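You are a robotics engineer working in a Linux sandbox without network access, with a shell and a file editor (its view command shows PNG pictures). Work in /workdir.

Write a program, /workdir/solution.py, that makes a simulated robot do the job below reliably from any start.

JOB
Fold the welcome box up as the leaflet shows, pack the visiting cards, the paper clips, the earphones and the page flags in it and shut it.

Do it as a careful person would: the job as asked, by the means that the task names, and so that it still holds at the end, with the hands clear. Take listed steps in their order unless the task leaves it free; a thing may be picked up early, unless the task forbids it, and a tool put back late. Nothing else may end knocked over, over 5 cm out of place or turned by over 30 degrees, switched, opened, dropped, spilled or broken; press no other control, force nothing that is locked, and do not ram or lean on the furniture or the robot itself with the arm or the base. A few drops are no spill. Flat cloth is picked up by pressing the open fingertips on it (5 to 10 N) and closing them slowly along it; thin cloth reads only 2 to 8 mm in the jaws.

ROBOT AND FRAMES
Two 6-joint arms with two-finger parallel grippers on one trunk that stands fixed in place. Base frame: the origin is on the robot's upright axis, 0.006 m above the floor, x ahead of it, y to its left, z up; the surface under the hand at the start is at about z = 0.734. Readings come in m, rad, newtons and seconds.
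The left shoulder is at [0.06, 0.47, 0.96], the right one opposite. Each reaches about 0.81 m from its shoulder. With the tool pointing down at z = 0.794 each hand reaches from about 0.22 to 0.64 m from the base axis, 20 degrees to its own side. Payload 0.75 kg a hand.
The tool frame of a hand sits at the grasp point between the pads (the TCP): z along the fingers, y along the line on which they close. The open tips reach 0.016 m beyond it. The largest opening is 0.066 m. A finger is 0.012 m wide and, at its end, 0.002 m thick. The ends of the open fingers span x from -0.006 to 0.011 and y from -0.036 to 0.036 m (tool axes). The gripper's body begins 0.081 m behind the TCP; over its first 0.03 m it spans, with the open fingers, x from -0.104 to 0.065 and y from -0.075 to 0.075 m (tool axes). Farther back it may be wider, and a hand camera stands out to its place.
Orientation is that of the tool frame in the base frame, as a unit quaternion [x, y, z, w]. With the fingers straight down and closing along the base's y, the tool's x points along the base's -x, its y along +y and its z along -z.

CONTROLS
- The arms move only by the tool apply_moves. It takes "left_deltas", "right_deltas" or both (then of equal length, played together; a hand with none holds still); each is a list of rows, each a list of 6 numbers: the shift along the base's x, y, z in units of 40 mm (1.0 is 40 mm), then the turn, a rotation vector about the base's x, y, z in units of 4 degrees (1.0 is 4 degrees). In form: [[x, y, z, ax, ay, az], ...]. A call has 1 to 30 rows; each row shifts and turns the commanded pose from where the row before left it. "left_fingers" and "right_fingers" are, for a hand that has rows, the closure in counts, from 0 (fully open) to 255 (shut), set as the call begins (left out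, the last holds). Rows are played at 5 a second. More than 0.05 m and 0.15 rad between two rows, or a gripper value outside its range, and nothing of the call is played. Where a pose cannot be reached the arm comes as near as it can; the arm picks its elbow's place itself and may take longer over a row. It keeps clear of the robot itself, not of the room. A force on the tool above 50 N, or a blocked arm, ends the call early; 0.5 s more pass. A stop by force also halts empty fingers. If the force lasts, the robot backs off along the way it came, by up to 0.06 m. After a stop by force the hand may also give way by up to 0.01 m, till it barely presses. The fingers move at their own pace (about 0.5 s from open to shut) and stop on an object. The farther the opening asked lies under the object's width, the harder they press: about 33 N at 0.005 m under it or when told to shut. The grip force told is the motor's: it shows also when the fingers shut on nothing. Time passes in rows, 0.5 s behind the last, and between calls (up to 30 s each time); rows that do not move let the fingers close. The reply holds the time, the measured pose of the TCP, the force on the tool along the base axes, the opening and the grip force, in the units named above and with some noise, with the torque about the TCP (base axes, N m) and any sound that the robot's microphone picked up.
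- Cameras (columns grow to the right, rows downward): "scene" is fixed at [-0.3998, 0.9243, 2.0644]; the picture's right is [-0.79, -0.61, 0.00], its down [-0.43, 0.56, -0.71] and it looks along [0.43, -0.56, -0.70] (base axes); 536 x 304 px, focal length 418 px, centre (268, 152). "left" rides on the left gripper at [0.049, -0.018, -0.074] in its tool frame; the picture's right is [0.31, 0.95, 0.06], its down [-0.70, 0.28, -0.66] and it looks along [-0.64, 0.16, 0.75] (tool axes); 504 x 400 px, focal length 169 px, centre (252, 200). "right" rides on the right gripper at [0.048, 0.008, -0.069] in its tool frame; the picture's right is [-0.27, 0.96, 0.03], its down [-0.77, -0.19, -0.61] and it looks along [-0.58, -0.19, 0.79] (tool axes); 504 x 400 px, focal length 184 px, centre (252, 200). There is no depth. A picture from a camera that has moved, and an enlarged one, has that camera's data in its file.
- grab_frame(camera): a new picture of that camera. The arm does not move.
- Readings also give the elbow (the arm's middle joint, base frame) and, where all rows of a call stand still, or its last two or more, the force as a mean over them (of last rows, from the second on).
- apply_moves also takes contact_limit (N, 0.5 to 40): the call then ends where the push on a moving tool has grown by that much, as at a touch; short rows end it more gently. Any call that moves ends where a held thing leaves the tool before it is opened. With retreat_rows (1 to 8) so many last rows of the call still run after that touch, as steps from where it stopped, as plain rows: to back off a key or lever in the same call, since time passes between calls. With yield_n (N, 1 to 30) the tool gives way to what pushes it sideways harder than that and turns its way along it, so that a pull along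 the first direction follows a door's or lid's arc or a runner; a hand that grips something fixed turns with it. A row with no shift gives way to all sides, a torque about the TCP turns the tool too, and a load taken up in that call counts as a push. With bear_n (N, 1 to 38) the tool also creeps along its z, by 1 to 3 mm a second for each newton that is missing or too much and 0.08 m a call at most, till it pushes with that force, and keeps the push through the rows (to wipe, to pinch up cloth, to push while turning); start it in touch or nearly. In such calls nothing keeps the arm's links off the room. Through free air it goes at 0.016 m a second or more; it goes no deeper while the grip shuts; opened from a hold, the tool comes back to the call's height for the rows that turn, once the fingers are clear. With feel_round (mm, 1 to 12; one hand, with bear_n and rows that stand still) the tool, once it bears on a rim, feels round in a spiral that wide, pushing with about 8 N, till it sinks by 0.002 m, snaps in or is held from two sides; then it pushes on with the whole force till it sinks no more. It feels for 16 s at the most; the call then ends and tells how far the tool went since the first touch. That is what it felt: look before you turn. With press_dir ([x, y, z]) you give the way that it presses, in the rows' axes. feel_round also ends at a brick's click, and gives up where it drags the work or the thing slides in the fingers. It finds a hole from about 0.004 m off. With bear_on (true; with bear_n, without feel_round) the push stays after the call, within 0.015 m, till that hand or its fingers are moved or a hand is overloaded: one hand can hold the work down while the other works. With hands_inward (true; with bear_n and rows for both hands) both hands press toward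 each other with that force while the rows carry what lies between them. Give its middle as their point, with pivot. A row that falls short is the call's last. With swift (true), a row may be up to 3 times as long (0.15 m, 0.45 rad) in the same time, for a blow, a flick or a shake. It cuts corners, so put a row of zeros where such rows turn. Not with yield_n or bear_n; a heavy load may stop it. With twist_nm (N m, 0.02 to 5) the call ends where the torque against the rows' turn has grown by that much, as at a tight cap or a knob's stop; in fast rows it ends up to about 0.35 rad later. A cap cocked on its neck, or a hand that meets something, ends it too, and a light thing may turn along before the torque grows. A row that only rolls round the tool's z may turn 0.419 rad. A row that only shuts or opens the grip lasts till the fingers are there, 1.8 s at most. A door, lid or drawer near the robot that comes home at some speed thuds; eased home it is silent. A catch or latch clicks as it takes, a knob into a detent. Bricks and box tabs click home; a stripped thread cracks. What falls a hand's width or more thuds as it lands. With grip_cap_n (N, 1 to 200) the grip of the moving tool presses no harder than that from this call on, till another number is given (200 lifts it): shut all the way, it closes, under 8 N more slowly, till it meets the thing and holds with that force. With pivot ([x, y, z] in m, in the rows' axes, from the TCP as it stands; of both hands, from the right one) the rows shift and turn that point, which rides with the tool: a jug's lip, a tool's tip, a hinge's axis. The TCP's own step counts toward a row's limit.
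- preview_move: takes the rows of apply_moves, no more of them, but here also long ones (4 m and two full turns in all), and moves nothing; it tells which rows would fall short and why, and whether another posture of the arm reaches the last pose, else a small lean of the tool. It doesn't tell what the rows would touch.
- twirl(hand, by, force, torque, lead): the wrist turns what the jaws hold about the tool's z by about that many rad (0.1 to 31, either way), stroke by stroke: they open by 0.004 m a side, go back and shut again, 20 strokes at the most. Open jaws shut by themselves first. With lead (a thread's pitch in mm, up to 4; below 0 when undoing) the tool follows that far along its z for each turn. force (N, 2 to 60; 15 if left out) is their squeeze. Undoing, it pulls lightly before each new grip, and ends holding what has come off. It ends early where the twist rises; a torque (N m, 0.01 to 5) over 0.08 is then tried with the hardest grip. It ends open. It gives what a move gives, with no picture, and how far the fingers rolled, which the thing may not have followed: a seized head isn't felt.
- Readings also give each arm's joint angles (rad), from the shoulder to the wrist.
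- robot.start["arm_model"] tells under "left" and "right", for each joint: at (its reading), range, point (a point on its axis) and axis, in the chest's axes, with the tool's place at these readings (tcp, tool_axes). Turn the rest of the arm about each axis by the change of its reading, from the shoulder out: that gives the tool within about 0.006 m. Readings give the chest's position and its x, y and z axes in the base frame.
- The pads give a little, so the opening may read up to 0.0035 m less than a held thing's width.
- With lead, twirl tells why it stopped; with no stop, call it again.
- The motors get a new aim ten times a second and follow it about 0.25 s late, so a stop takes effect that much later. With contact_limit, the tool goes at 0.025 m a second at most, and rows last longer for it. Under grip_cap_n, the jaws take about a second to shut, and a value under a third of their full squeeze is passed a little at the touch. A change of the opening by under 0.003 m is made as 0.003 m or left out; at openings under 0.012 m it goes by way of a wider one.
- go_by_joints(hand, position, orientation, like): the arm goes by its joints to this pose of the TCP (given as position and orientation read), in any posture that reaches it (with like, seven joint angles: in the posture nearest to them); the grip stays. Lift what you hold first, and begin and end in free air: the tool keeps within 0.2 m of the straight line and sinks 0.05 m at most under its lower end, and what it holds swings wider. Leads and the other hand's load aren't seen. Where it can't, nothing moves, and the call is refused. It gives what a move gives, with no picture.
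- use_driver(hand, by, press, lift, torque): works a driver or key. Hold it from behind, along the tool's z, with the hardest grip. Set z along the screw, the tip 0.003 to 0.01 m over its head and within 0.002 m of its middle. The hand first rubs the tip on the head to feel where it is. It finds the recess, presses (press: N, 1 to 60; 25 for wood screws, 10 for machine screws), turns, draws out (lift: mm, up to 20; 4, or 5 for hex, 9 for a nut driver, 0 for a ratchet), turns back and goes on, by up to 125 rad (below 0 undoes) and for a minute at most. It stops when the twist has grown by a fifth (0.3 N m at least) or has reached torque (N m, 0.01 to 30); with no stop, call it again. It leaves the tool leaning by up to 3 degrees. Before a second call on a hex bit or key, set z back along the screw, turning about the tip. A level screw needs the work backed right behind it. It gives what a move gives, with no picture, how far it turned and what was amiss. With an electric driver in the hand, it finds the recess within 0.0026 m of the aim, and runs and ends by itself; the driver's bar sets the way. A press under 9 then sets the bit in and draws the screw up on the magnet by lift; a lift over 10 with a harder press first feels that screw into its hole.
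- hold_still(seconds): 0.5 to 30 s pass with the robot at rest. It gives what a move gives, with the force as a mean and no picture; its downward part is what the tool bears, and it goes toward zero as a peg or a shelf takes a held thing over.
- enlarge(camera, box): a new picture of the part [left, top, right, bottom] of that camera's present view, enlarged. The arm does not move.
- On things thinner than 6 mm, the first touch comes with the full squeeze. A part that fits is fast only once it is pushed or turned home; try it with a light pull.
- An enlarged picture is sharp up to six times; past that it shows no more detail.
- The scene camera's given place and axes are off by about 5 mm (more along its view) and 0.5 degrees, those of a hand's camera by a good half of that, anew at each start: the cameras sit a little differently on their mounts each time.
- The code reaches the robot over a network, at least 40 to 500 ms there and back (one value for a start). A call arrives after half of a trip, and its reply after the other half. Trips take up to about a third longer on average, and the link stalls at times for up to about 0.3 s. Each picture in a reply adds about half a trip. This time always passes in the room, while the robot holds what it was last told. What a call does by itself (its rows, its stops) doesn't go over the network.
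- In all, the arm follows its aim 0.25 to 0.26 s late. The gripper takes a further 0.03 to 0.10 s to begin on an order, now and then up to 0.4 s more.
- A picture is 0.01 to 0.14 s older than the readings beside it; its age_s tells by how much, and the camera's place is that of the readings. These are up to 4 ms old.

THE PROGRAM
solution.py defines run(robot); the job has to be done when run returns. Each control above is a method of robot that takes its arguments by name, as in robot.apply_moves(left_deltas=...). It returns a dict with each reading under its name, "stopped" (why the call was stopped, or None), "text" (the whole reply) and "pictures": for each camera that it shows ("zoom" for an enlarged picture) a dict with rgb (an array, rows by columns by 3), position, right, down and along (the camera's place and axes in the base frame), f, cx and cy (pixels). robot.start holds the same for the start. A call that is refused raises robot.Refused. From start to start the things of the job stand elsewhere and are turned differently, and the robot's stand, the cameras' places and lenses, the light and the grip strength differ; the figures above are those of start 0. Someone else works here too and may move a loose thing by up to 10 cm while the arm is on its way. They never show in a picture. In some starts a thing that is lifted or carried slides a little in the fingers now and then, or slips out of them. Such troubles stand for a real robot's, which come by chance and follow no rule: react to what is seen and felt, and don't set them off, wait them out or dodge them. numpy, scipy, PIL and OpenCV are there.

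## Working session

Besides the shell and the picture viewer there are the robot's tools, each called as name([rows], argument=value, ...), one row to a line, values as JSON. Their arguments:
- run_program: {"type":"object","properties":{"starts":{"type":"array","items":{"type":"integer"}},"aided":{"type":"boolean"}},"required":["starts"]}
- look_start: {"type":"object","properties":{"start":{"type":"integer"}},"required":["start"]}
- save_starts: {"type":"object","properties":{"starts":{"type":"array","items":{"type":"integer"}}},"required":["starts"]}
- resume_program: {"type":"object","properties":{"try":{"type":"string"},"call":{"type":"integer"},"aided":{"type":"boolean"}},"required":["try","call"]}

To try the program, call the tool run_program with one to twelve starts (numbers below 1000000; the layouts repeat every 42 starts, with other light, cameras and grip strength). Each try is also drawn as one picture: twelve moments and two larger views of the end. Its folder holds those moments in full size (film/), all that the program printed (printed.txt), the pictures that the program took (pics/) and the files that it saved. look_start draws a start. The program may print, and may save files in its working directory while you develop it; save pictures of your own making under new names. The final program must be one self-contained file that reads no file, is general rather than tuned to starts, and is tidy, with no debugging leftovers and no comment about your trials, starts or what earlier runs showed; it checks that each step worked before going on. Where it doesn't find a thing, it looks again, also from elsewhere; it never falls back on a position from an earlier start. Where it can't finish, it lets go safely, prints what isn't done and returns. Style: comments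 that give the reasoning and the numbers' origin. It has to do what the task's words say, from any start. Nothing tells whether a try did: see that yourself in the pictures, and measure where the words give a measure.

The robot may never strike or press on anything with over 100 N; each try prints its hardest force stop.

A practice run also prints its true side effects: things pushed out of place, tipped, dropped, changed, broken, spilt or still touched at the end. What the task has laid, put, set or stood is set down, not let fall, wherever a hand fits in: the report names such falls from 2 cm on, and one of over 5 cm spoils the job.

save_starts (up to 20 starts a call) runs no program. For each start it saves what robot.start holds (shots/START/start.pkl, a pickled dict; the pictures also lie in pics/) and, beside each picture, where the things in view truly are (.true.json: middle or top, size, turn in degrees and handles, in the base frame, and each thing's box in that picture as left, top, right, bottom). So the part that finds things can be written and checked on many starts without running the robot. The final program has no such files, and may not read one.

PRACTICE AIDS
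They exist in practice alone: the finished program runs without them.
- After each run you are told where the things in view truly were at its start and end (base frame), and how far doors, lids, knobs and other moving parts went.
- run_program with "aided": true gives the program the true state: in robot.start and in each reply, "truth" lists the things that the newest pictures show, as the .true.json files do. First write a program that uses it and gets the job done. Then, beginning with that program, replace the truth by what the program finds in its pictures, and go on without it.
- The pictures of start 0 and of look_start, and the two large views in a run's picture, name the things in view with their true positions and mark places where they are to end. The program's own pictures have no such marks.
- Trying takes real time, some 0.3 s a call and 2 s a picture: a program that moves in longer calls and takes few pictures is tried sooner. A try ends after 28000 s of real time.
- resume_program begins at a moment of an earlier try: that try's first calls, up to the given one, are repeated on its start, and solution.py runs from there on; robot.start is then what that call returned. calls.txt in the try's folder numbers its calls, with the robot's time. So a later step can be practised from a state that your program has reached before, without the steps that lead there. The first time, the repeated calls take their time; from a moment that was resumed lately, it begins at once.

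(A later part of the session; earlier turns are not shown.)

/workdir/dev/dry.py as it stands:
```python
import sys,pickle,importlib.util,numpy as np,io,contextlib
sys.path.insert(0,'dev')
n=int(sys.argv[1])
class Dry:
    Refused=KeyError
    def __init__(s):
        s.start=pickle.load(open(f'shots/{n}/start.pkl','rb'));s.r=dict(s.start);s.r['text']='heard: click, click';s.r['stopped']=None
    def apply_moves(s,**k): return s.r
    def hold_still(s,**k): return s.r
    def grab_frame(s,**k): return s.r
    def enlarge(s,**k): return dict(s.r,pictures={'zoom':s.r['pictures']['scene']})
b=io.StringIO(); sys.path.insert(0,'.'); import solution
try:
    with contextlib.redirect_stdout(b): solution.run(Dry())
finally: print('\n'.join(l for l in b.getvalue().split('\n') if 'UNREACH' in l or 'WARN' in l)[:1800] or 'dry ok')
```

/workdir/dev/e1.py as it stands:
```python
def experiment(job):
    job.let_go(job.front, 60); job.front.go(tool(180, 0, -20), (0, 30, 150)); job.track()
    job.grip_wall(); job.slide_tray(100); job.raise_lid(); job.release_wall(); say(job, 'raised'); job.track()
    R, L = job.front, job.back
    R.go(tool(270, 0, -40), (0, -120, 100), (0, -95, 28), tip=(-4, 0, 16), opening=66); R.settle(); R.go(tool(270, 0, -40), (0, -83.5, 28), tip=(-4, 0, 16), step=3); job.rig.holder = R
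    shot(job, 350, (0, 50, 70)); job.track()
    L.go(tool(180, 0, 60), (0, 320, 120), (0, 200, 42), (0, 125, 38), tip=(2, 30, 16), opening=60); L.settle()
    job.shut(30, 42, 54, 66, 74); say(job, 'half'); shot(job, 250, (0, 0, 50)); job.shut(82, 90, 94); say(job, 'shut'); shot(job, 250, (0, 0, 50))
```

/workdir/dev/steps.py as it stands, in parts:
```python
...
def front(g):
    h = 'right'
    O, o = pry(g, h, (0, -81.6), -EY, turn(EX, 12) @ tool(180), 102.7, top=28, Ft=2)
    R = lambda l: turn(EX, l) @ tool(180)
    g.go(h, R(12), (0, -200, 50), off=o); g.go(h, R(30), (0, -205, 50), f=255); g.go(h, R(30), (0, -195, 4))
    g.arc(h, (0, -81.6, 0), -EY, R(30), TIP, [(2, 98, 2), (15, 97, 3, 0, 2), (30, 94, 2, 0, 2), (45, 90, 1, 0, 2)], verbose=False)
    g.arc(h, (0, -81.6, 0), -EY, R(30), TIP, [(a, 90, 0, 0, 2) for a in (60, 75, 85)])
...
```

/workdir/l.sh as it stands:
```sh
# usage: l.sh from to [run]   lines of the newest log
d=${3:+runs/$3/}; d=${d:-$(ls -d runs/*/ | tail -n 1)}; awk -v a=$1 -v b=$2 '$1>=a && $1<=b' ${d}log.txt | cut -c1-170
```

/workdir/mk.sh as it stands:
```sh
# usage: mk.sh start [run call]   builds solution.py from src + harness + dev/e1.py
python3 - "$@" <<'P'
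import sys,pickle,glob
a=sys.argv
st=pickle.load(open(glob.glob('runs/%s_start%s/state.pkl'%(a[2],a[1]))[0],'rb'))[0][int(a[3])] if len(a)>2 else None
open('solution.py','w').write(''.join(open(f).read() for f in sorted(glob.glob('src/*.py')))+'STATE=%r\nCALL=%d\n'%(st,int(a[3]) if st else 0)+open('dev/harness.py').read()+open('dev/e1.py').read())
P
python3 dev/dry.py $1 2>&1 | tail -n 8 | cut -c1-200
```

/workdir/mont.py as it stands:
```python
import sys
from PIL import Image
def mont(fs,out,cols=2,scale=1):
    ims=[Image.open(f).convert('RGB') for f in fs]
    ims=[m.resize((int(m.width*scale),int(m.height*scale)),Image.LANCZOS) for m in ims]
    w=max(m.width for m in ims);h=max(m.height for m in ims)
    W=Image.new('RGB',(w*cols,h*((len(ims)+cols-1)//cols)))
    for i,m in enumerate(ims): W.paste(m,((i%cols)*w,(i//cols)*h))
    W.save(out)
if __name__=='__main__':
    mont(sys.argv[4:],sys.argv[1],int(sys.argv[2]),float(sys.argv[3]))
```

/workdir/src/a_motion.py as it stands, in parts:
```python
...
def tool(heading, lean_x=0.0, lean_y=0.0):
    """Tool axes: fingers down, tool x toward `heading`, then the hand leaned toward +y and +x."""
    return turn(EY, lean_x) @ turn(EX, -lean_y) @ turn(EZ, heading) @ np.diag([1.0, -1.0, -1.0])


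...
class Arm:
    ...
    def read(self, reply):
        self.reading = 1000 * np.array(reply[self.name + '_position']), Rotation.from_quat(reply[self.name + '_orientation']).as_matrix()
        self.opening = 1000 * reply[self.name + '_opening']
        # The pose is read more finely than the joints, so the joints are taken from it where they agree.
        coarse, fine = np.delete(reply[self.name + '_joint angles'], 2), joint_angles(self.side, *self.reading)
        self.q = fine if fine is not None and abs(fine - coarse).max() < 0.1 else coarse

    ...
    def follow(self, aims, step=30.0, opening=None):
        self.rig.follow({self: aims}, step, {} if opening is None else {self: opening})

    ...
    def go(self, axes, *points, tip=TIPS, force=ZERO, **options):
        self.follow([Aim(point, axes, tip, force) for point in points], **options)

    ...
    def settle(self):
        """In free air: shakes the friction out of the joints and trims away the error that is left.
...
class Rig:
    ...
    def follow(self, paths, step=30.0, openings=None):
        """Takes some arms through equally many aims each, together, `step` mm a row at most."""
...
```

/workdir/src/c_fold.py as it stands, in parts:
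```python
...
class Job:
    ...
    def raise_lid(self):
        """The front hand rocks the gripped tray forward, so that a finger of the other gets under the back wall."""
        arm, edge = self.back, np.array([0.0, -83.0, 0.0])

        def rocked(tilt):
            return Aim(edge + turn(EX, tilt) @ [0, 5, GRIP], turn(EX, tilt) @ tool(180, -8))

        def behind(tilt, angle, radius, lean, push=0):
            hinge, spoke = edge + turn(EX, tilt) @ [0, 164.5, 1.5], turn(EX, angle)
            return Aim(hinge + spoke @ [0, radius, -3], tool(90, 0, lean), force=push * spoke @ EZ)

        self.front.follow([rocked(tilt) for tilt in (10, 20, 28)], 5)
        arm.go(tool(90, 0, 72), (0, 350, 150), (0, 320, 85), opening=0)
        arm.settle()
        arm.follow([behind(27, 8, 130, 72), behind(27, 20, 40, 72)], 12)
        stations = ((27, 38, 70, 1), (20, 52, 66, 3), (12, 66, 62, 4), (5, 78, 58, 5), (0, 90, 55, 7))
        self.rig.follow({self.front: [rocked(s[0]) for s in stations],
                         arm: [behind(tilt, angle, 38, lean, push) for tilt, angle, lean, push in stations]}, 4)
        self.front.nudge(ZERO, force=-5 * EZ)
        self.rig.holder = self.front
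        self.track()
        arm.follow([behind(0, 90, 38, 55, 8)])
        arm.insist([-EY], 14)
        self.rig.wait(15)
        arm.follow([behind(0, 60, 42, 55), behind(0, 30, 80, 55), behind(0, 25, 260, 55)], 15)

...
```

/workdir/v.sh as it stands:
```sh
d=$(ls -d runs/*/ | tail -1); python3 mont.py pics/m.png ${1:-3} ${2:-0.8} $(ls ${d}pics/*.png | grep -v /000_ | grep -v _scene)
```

resume_program(try="034_start16", call=269, aided=true)

```text
start 16: the program crashed; ended at 602 s after 15 calls; force stops 0; side effects: welcome front is still touched; welcome inner is still touched; welcome lid is still touched; picture: runs/035_start16/film.png
truly, at the start (base frame, m): welcome box middle [0.366, -0.017, 0.749], turned -2.0 degrees; visiting cards middle [0.567, 0.383, 0.758], turned -18.0 degrees; welcome box inside top [0.366, -0.015, 0.751], turned -2.0 degrees; paper clips middle [0.58, -0.365, 0.757], turned 79.0 degrees; earphones middle [0.421, -0.372, 0.759], turned 132.0 degrees; page flags middle [0.61, 0.256, 0.756], turned 101.0 degrees; welcome box back wall middle [0.371, 0.089, 0.749], turned to -0.0 degrees (shut 90.0, open 0.0); welcome box left back ear middle [0.26, 0.093, 0.749], turned to 0.0 degrees (shut 90.0, open 0.0); welcome box lid middle [0.375, 0.19, 0.749], turned to 0.0 degrees (shut 90.0, open 0.0); welcome box left lid wing middle [0.274, 0.197, 0.749], turned to 0.0 degrees (shut 90.0, open 0.0); welcome box left side middle [0.255, -0.013, 0.749], turned to 0.0 degrees (shut 90.0, open 0.0); welcome box right back ear middle [0.482, 0.084, 0.749], turned to 0.0 degrees (shut 90.0, open 0.0); welcome box right lid wing middle [0.476, 0.189, 0.749], turned to 0.0 degrees (shut 90.0, open 0.0); welcome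 box lid flap middle [0.379, 0.286, 0.749], turned to 0.0 degrees (shut 90.0, open 0.0); welcome box inner wall middle [0.36, -0.179, 0.749], turned to 0.0 degrees (shut 90.0, open 0.0); welcome box wall top middle [0.361, -0.151, 0.749], turned to -0.0 degrees (shut 90.0, open 0.0)
truly, at the end (base frame, m): welcome box middle [0.431, -0.036, 0.75], turned 1.0 degrees; visiting cards middle [0.567, 0.383, 0.758], turned -18.0 degrees; welcome box inside top [0.431, -0.034, 0.752], turned 1.0 degrees; paper clips middle [0.58, -0.365, 0.757], turned 79.0 degrees; earphones middle [0.421, -0.372, 0.759], turned 132.0 degrees; page flags middle [0.61, 0.256, 0.756], turned 101.0 degrees; welcome box inner wall middle [0.432, -0.111, 0.775], turned to 95.9 degrees (shut 90.0, open 0.0); welcome box front wall middle [0.432, -0.117, 0.774], turned to 90.5 degrees (shut 90.0, open 0.0); welcome box wall top middle [0.432, -0.114, 0.799], turned to 84.7 degrees (shut 90.0, open 0.0); welcome box lid middle [0.429, 0.131, 0.829], turned to 48.5 degrees (shut 90.0, open 0.0); welcome box back wall middle [0.43, 0.07, 0.756], turned to 11.6 degrees (shut 90.0, open 0.0); welcome box right back ear middle [0.491, 0.052, 0.776], turned to 72.3 degrees (shut 90.0, open 0.0); welcome box left back ear middle [0.369, 0.05, 0.776], turned to 72.6 degrees (shut 90.0, open 0.0); welcome box right lid wing middle [0.509, 0.118, 0.84], turned to 95.9 degrees (shut 90.0, open 0.0); welcome box left lid wing middle [0.349, 0.115, 0.84], turned to 96.9 degrees (shut 90.0, open 0.0); welcome box left side middle [0.344, -0.037, 0.775], turned to 88.9 degrees (shut 90.0, open 0.0)
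truly, parts that move: welcome box back wall turns from 90 (shut) to 0 (open) degrees: -0 at the start, -2.4 to 15.8 on the way, 11.6 at the end; welcome box left back ear turns from 90 (shut) to 0 (open) degrees: 0 at the start, 0 to 77.2 on the way, 72.6 at the end; welcome box lid turns from 90 (shut) to 0 (open) degrees: 0 at the start, -15 to 124.3 on the way, 48.5 at the end; welcome box left lid wing turns from 90 (shut) to 0 (open) degrees: 0 at the start, 0 to 161.5 on the way, 96.9 at the end; welcome box left side turns from 90 (shut) to 0 (open) degrees: 0 at the start, 0 to 91.6 on the way, 88.9 at the end; welcome box right back ear turns from 90 (shut) to 0 (open) degrees: 0 at the start, 0 to 77.2 on the way, 72.3 at the end; welcome box right lid wing turns from 90 (shut) to 0 (open) degrees: 0 at the start, 0 to 159.9 on the way, 95.9 at the end; welcome box lid flap turns from 90 (shut) to 0 (open) degrees: 0 at the start, -10.7 to 165.9 on the way, 99.9 at the end
Traceback (most recent call last):
  File "solution.py", line 625, in run
    try: experiment(job)
         ~~~~~~~~~~^^^^^
  File "solution.py", line 631, in experiment
    job.grip_wall(); job.slide_tray(100); job.raise_lid(); job.release_wall(); say(job, 'raised'); job.track()
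                                          ~~~~~~~~~~~~~^^
  File "solution.py", line 476, in raise_lid
    arm.follow([behind(0, 90, 38, 55, 8)])
    ~~~~~~~~~~^^^^^^^^^^^^^^^^^^^^^^^^^^^^
  File "solution.py", line 185, in follow
    self.rig.follow({self: aims}, step, {} if opening is None else {self: opening})
    ~~~~~~~~~~~~~~~^^^^^^^^^^^^^^^^^^^^^^^^^^^^^^^^^^^^^^^^^^^^^^^^^^^^^^^^^^^^^^^^
  File "solution.py", line 601, in _follow
    _follow0(self, paths, step, openings)
    ~~~~~~~~^^^^^^^^^^^^^^^^^^^^^^^^^^^^^
  File "solution.py", line 309, in follow
    self.play(rows, openings)
    ~~~~~~~~~^^^^^^^^^^^^^^^^
  File "solution.py", line 338, in play
    raise Trouble(stop)
<run_path>.Trouble: stopped in row 2 (left hand): the arm was blocked; the commanded pose is now the measured one
```

```bash
cd /workdir && sh l.sh 275 340 | grep -v "settle\|shot"; sh v.sh 3 0.8
```

```text
275 experiment.grip_wall R 0,-79,15.9 e0,-1,1 F0,-1,-3  
276 experiment.grip_wall R 0,-80,14.5 e0,-2,-0 F-1,-1,-7 w8.4 FW90 WT85 IW96 LID7 box1,-1,0 
277 experiment.slide_tray R 0,21,15.4 e0,-1,0 F5,7,-2  box0,100,1 
278 experiment.raise_lid R -1,-86,14.5 e-1,-1,-1 F-4,-4,4 LID-15 FL108 box-1,-9,1 tilt26 
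279 experiment.raise_lid L -1,319,86.2 e-1,-1,1 F4,-1,-3 w0.0 LID-2 FL100 box0,-9,0 tilt27 
281 experiment.raise_lid L 15,114,89.1 e15,12,2 F4,-13,-7 BW-1 LID15 box8,-19,-1 tilt24 
282 experiment.raise_lid L 22,108,34.2 e22,23,-5 f0,-7,0 F4,-23,-2 R 21,-112,14.6 e21,-34,-0 F9,23,-9 RB72 BW12 LID40 box20,-32,1 tilt5 
283 experiment.raise_lid R 21,-112,14.6 e21,-34,-0 f0,0,-5 F2,16,-12  box19,-33,1 tilt5 
284 experiment.raise_lid L 31,129,20.5 e31,44,-19 f0,-8,0 F-2,0,-0 LB73 LID48 box15,-11,-5 tilt1  STOP stopped in row 2 (left hand): the arm was blocked; the commanded po
```

View /workdir/pics/m.png

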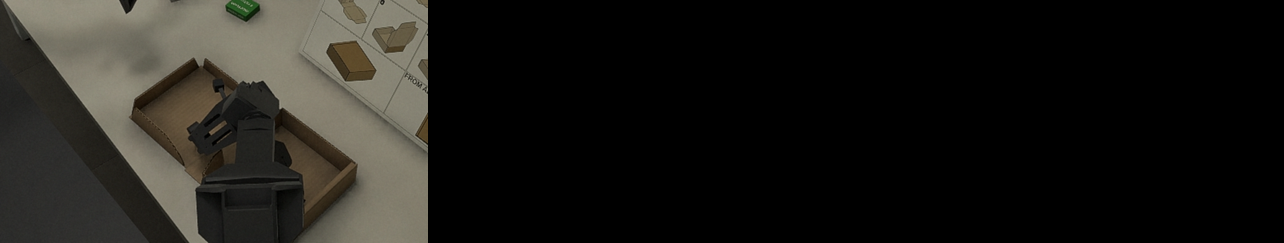

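```bash
cd /workdir && python3 - <<'P'
s=open('src/c_fold.py').read()
s=s.replace('''        self.front.follow([rocked(tilt) for tilt in (10, 20, 28)], 5)
        arm.go(tool(90, 0, 72), (0, 350, 150), (0, 320, 85), opening=0)
        arm.settle()
        arm.follow([behind(27, 8, 130, 72), behind(27, 20, 40, 72)], 12)
        stations = ((27, 38, 70, 1), (20, 52, 66, 3),''','''        arm.go(tool(90, 0, 72), (0, 350, 150), (0, 340, 85), opening=0)
        arm.settle()
        self.front.follow([rocked(tilt) for tilt in (10, 20, 28)], 5)
        arm.go(tool(90, 0, 72), (0, 225, 90), (0, 215, 150), (0, 185, 190), (0, 135, 205), step=12)
        arm.go(tool(90, 0, 72), (0, 150, 170), (0, 140, 80), (0, 98, 72), step=12)
        stations = ((27, 32, 70, 1), (20, 50, 66, 3),''')
open('src/c_fold.py','w').write(s)
P
sed -i 's/grep -v _scene)/grep -v _scene | tail -n +${3:-1})/' v.sh; sed -i 's/^    job.let_go.*$//; s/job.grip_wall(); job.slide_tray(100); /job.track(); /' dev/e1.py; sh mk.sh 16 035 277
```

```text
dry ok
```

resume_program(try="035_start16", call=277, aided=true)

```text
start 16: the program ran to its end; ended at 702 s after 78 calls; force stops 0; side effects: none; picture: runs/036_start16/film.png
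truly, at the start (base frame, m): welcome box middle [0.366, -0.017, 0.749], turned -2.0 degrees; visiting cards middle [0.567, 0.383, 0.758], turned -18.0 degrees; welcome box inside top [0.366, -0.015, 0.751], turned -2.0 degrees; paper clips middle [0.58, -0.365, 0.757], turned 79.0 degrees; earphones middle [0.421, -0.372, 0.759], turned 132.0 degrees; page flags middle [0.61, 0.256, 0.756], turned 101.0 degrees; welcome box back wall middle [0.371, 0.089, 0.749], turned to -0.0 degrees (shut 90.0, open 0.0); welcome box left back ear middle [0.26, 0.093, 0.749], turned to 0.0 degrees (shut 90.0, open 0.0); welcome box lid middle [0.375, 0.19, 0.749], turned to 0.0 degrees (shut 90.0, open 0.0); welcome box left lid wing middle [0.274, 0.197, 0.749], turned to 0.0 degrees (shut 90.0, open 0.0); welcome box left side middle [0.255, -0.013, 0.749], turned to 0.0 degrees (shut 90.0, open 0.0); welcome box right back ear middle [0.482, 0.084, 0.749], turned to 0.0 degrees (shut 90.0, open 0.0); welcome box right lid wing middle [0.476, 0.189, 0.749], turned to 0.0 degrees (shut 90.0, open 0.0); welcome box lid flap middle [0.379, 0.286, 0.749], turned to 0.0 degrees (shut 90.0, open 0.0); welcome box inner wall middle [0.36, -0.179, 0.749], turned to 0.0 degrees (shut 90.0, open 0.0); welcome box wall top middle [0.361, -0.151, 0.749], turned to -0.0 degrees (shut 90.0, open 0.0)
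truly, at the end (base frame, m): welcome box middle [0.383, 0.04, 0.749], turned 4.0 degrees; visiting cards middle [0.567, 0.383, 0.758], turned -18.0 degrees; welcome box inside top [0.383, 0.041, 0.751], turned 4.0 degrees; paper clips middle [0.58, -0.365, 0.757], turned 79.0 degrees; earphones middle [0.421, -0.372, 0.759], turned 132.0 degrees; page flags middle [0.61, 0.256, 0.756], turned 101.0 degrees; welcome box front wall middle [0.389, -0.042, 0.774], turned to 89.4 degrees (shut 90.0, open 0.0); welcome box wall top middle [0.388, -0.039, 0.798], turned to 89.4 degrees (shut 90.0, open 0.0); welcome box right back ear middle [0.439, 0.13, 0.774], turned to 70.8 degrees (shut 90.0, open 0.0); welcome box back wall middle [0.377, 0.146, 0.75], turned to 1.3 degrees (shut 90.0, open 0.0); welcome box left back ear middle [0.317, 0.122, 0.774], turned to 71.7 degrees (shut 90.0, open 0.0); welcome box right side middle [0.47, 0.045, 0.774], turned to 89.3 degrees (shut 90.0, open 0.0); welcome box left side middle [0.297, 0.034, 0.774], turned to 89.3 degrees (shut 90.0, open 0.0); welcome box lid middle [0.37, 0.245, 0.766], turned to 10.4 degrees (shut 90.0, open 0.0); welcome box right lid wing middle [0.45, 0.249, 0.785], turned to 95.9 degrees (shut 90.0, open 0.0); welcome box left lid wing middle [0.291, 0.239, 0.785], turned to 96.8 degrees (shut 90.0, open 0.0)
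truly, parts that move: welcome box back wall turns from 90 (shut) to 0 (open) degrees: -0 at the start, -0 to 4.7 on the way, 1.3 at the end; welcome box left back ear turns from 90 (shut) to 0 (open) degrees: 0 at the start, 0 to 71.8 on the way, 71.7 at the end; welcome box lid turns from 90 (shut) to 0 (open) degrees: 0 at the start, 0 to 11.3 on the way, 10.4 at the end; welcome box left lid wing turns from 90 (shut) to 0 (open) degrees: 0 at the start, 0 to 96.9 on the way, 96.8 at the end; welcome box left side turns from 90 (shut) to 0 (open) degrees: 0 at the start, 0 to 89.3 on the way, 89.3 at the end; welcome box right back ear turns from 90 (shut) to 0 (open) degrees: 0 at the start, 0 to 71 on the way, 70.8 at the end; welcome box right lid wing turns from 90 (shut) to 0 (open) degrees: 0 at the start, 0 to 95.9 on the way, 95.9 at the end; welcome box lid flap turns from 90 (shut) to 0 (open) degrees: 0 at the start, 0 to 99.7 on the way, 80.7 at the end
292 raised t632 LS89 RS89 LB72 RB71 FW89 WT89 BW2 LID11 LW97 RW96 FL81
335 half t684 LS89 RS89 LB72 RB71 FW89 WT89 BW1 LID10 LW97 RW96 FL81
354 shut t702 LS89 RS89 LB72 RB71 FW89 WT89 BW1 LID10 LW97 RW96 FL81
```

```bash
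cd /workdir && sh l.sh 275 340 | grep -v "settle\|shot"; sh v.sh 3 0.8 2
```

```text
278 experiment.raise_lid L -1,339,86.5 e-1,-1,1 F3,0,-2 w0.0 LS89 RS89 LB72 RB71 FW90 WT85 LID7 LW97 RW96 FL100 box0,0,0 
280 experiment.raise_lid R 0,-72,13.1 e0,14,-2 F-6,-7,-1 WT84 LID8 box1,7,0 tilt1 
281 experiment.raise_lid L -1,134,205.4 e-1,-1,0 F5,-4,-1 BW2 box0,7,0 
282 experiment.raise_lid L -1,97,72.4 e-1,-1,0 F4,-3,-4  
283 experiment.raise_lid L -11,73,46.2 e-11,-12,7 f0,-7,0 F4,-4,-3 R 7,-64,24.9 e7,14,10 F8,11,-14 FW91 WT89 BW5 LID9 box5,18,1 tilt5 
284 experiment.raise_lid R 7,-65,21.5 e7,13,7 f0,0,-5 F-3,-2,-14 WT90 BW4 box5,18,1 tilt4 
285 experiment.raise_lid L -9,72,47.4 e-9,-12,8 f0,-8,0 F-5,3,4 WT91 BW2 LID10 box-3,11,0 tilt2 
286 raise_lid.insist L -7,75,46.8 e-7,-10,7 f0,-5,0 F-4,3,4 FW90 
287 raise_lid.insist L -2,80,45.1 e-2,-4,6 f0,-2,0 F-3,3,3  box-4,10,-1 tilt2 
288 raise_lid.insist L 2,85,43.2 e2,0,4 f0,1,0 F-3,3,2  box-5,9,-1 tilt2 
289 experiment.raise_lid  
290 experiment.raise_lid L 2,318,110.2 e2,0,1 F-1,1,4 LID8 FL81 box-5,8,-1 tilt2 
291 experiment.release_wall R -9,-80,10.3 e-2,15,-5 F-2,-7,-3 w35.6 FW89 WT89 LID9 box-5,7,-1 
292 experiment.release_wall R -7,-81,96.9 e0,14,-8 F0,-1,3 LID11 box-7,4,-1 
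293 run.experiment R 8,-102,89.8 e8,-7,62 F-4,-5,4 w66.0  box0,0,0 
297 run.experiment R -3,-82,28.6 e-3,1,1 F5,4,-3  box-1,1,-1 
300 run.experiment L -3,123,38.5 e-3,-2,0 F4,-3,-2 w60.0 BW1 LID9 box-6,-2,-2 
302 experiment.shut L -12,68,46.1 e-12,-15,8 f0,-9,0 F4,-2,-3 w60.0 LID10 box-5,10,-1 tilt1 
303 shut.insist L -10,68,45.5 e-10,-15,8 f0,-6,1 F1,-1,-1  box-4,11,-1 tilt1 
304 shut.insist L -6,72,44.9 e-6,-11,7 f0,-3,2 F3,-3,-2  box-4,11,-1 
305 shut.insist L -1,76,45.0 e-1,-7,7 f0,0,3 F1,-1,-3  
306 shut.insist L 4,80,43.4 e4,-3,5 f0,3,2 F0,1,-1  
307 shut.insist L 5,82,38.5 e5,-1,1 f0,3,-1 F0,1,-2  
308 experiment.shut L -13,67,46.6 e-13,-16,9 f0,-9,0 F1,-1,4 w60.0  box-4,12,-1 
309 shut.insist L -12,67,45.8 e-12,-16,8 f0,-6,1 F0,1,4  box-5,12,-1 
310 shut.insist L -7,71,45.6 e-7,-12,8 f0,-3,2 F0,1,5  
311 shut.insist L -2,75,45.4 e-2,-8,7 f0,0,3 F0,-1,3  
312 shut.insist L 4,80,44.2 e4,-3,6 f0,3,2 F-1,1,3  
313 shut.insist L 5,81,42.4 e5,-2,4 f0,2,-1 F-3,2,2  
314 shut.insist L 6,82,42.0 e6,-1,4 f0,1,-4 F-2,1,-0  
315 experiment.shut L -14,66,43.9 e-14,-17,6 f0,-9,0 F0,-1,4 w57.2  
316 shut.insist L -11,68,44.5 e-11,-15,7 f0,-6,1 F1,-1,5  
317 shut.insist L -6,72,44.9 e-6,-11,7 f0,-3,2 F2,0,3  
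318 shut.insist L -1,75,44.2 e-1,-8,6 f0,-1,3 F-2,2,3  
319 shut.insist L 4,79,44.1 e4,-4,6 f0,2,3 F-3,4,3  
320 shut.insist L 6,81,42.0 e6,-2,4 f0,3,-0 F-3,3,3  
321 shut.insist L 5,83,41.1 e5,0,3 f0,2,-3 F0,1,1  
322 experiment.shut L -12,67,42.8 e-12,-16,5 f0,-9,0 F3,-2,1 w57.2  
323 shut.insist L -10,69,42.6 e-10,-14,5 f0,-6,1 F3,-4,0  
324 shut.insist L -6,72,42.6 e-6,-11,5 f0,-3,2 F2,-2,-1  
325 shut.insist L -1,76,42.6 e-1,-7,5 f0,-1,3 F1,-1,2  
326 shut.insist L 3,79,42.0 e3,-4,4 f0,2,3 F1,0,0  
327 shut.insist L 7,81,42.1 e7,-2,4 f0,4,1 F-1,2,-2  
328 shut.insist L 6,82,41.2 e6,-1,3 f0,3,-2 F-1,1,-4  
329 experiment.shut L -8,67,43.7 e-8,-16,6 f0,-9,0 F4,-5,-1 w54.4  
330 shut.insist L -8,68,43.0 e-8,-15,5 f0,-6,1 F4,-4,-0  
331 shut.insist L -4,72,43.0 e-4,-11,5 f0,-3,2 F2,-3,0  
332 shut.insist L -1,76,42.2 e-1,-7,4 f0,0,2 F3,-3,-2  
333 shut.insist L 2,81,41.2 e2,-2,3 f0,3,2 F2,-2,-2  
334 shut.insist L 2,81,39.0 e2,-2,1 f0,3,-1 F-1,0,-1  
335 shut.insist L 2,83,37.8 e2,0,-0 f0,4,-1 F-1,1,-2  
337 experiment.shut L -7,64,43.7 e-7,-19,6 f0,-9,0 F4,-7,-1 w54.4  
338 shut.insist L -7,66,43.4 e-7,-17,5 f0,-6,1 F3,-3,-2  box-5,13,-1 
339 shut.insist L -5,72,42.7 e-5,-11,5 f0,-3,2 F5,-4,-1  
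340 shut.insist L -2,76,41.6 e-2,-7,4 f0,0,2 F3,-3,-1  
```

```bash
cd /workdir && ls && ls src dev
```

```text
dev
fing.pkl
fr.pkl
l.sh
log.pkl
mk.sh
mont.py
p.sh
pics
runs
shots
solution.py
src
start0
state.pkl
v.sh
dev:
calfit.py
calmodel.py
calq.py
dry.py
e1.py
e2.py
e_cal.py
e_fr.py
env.py
fr.py
geom.py
harness.py
lib0.py
lib1.py
steps.py
stiff.py
util.py

src:
a_motion.py
c_fold.py
```

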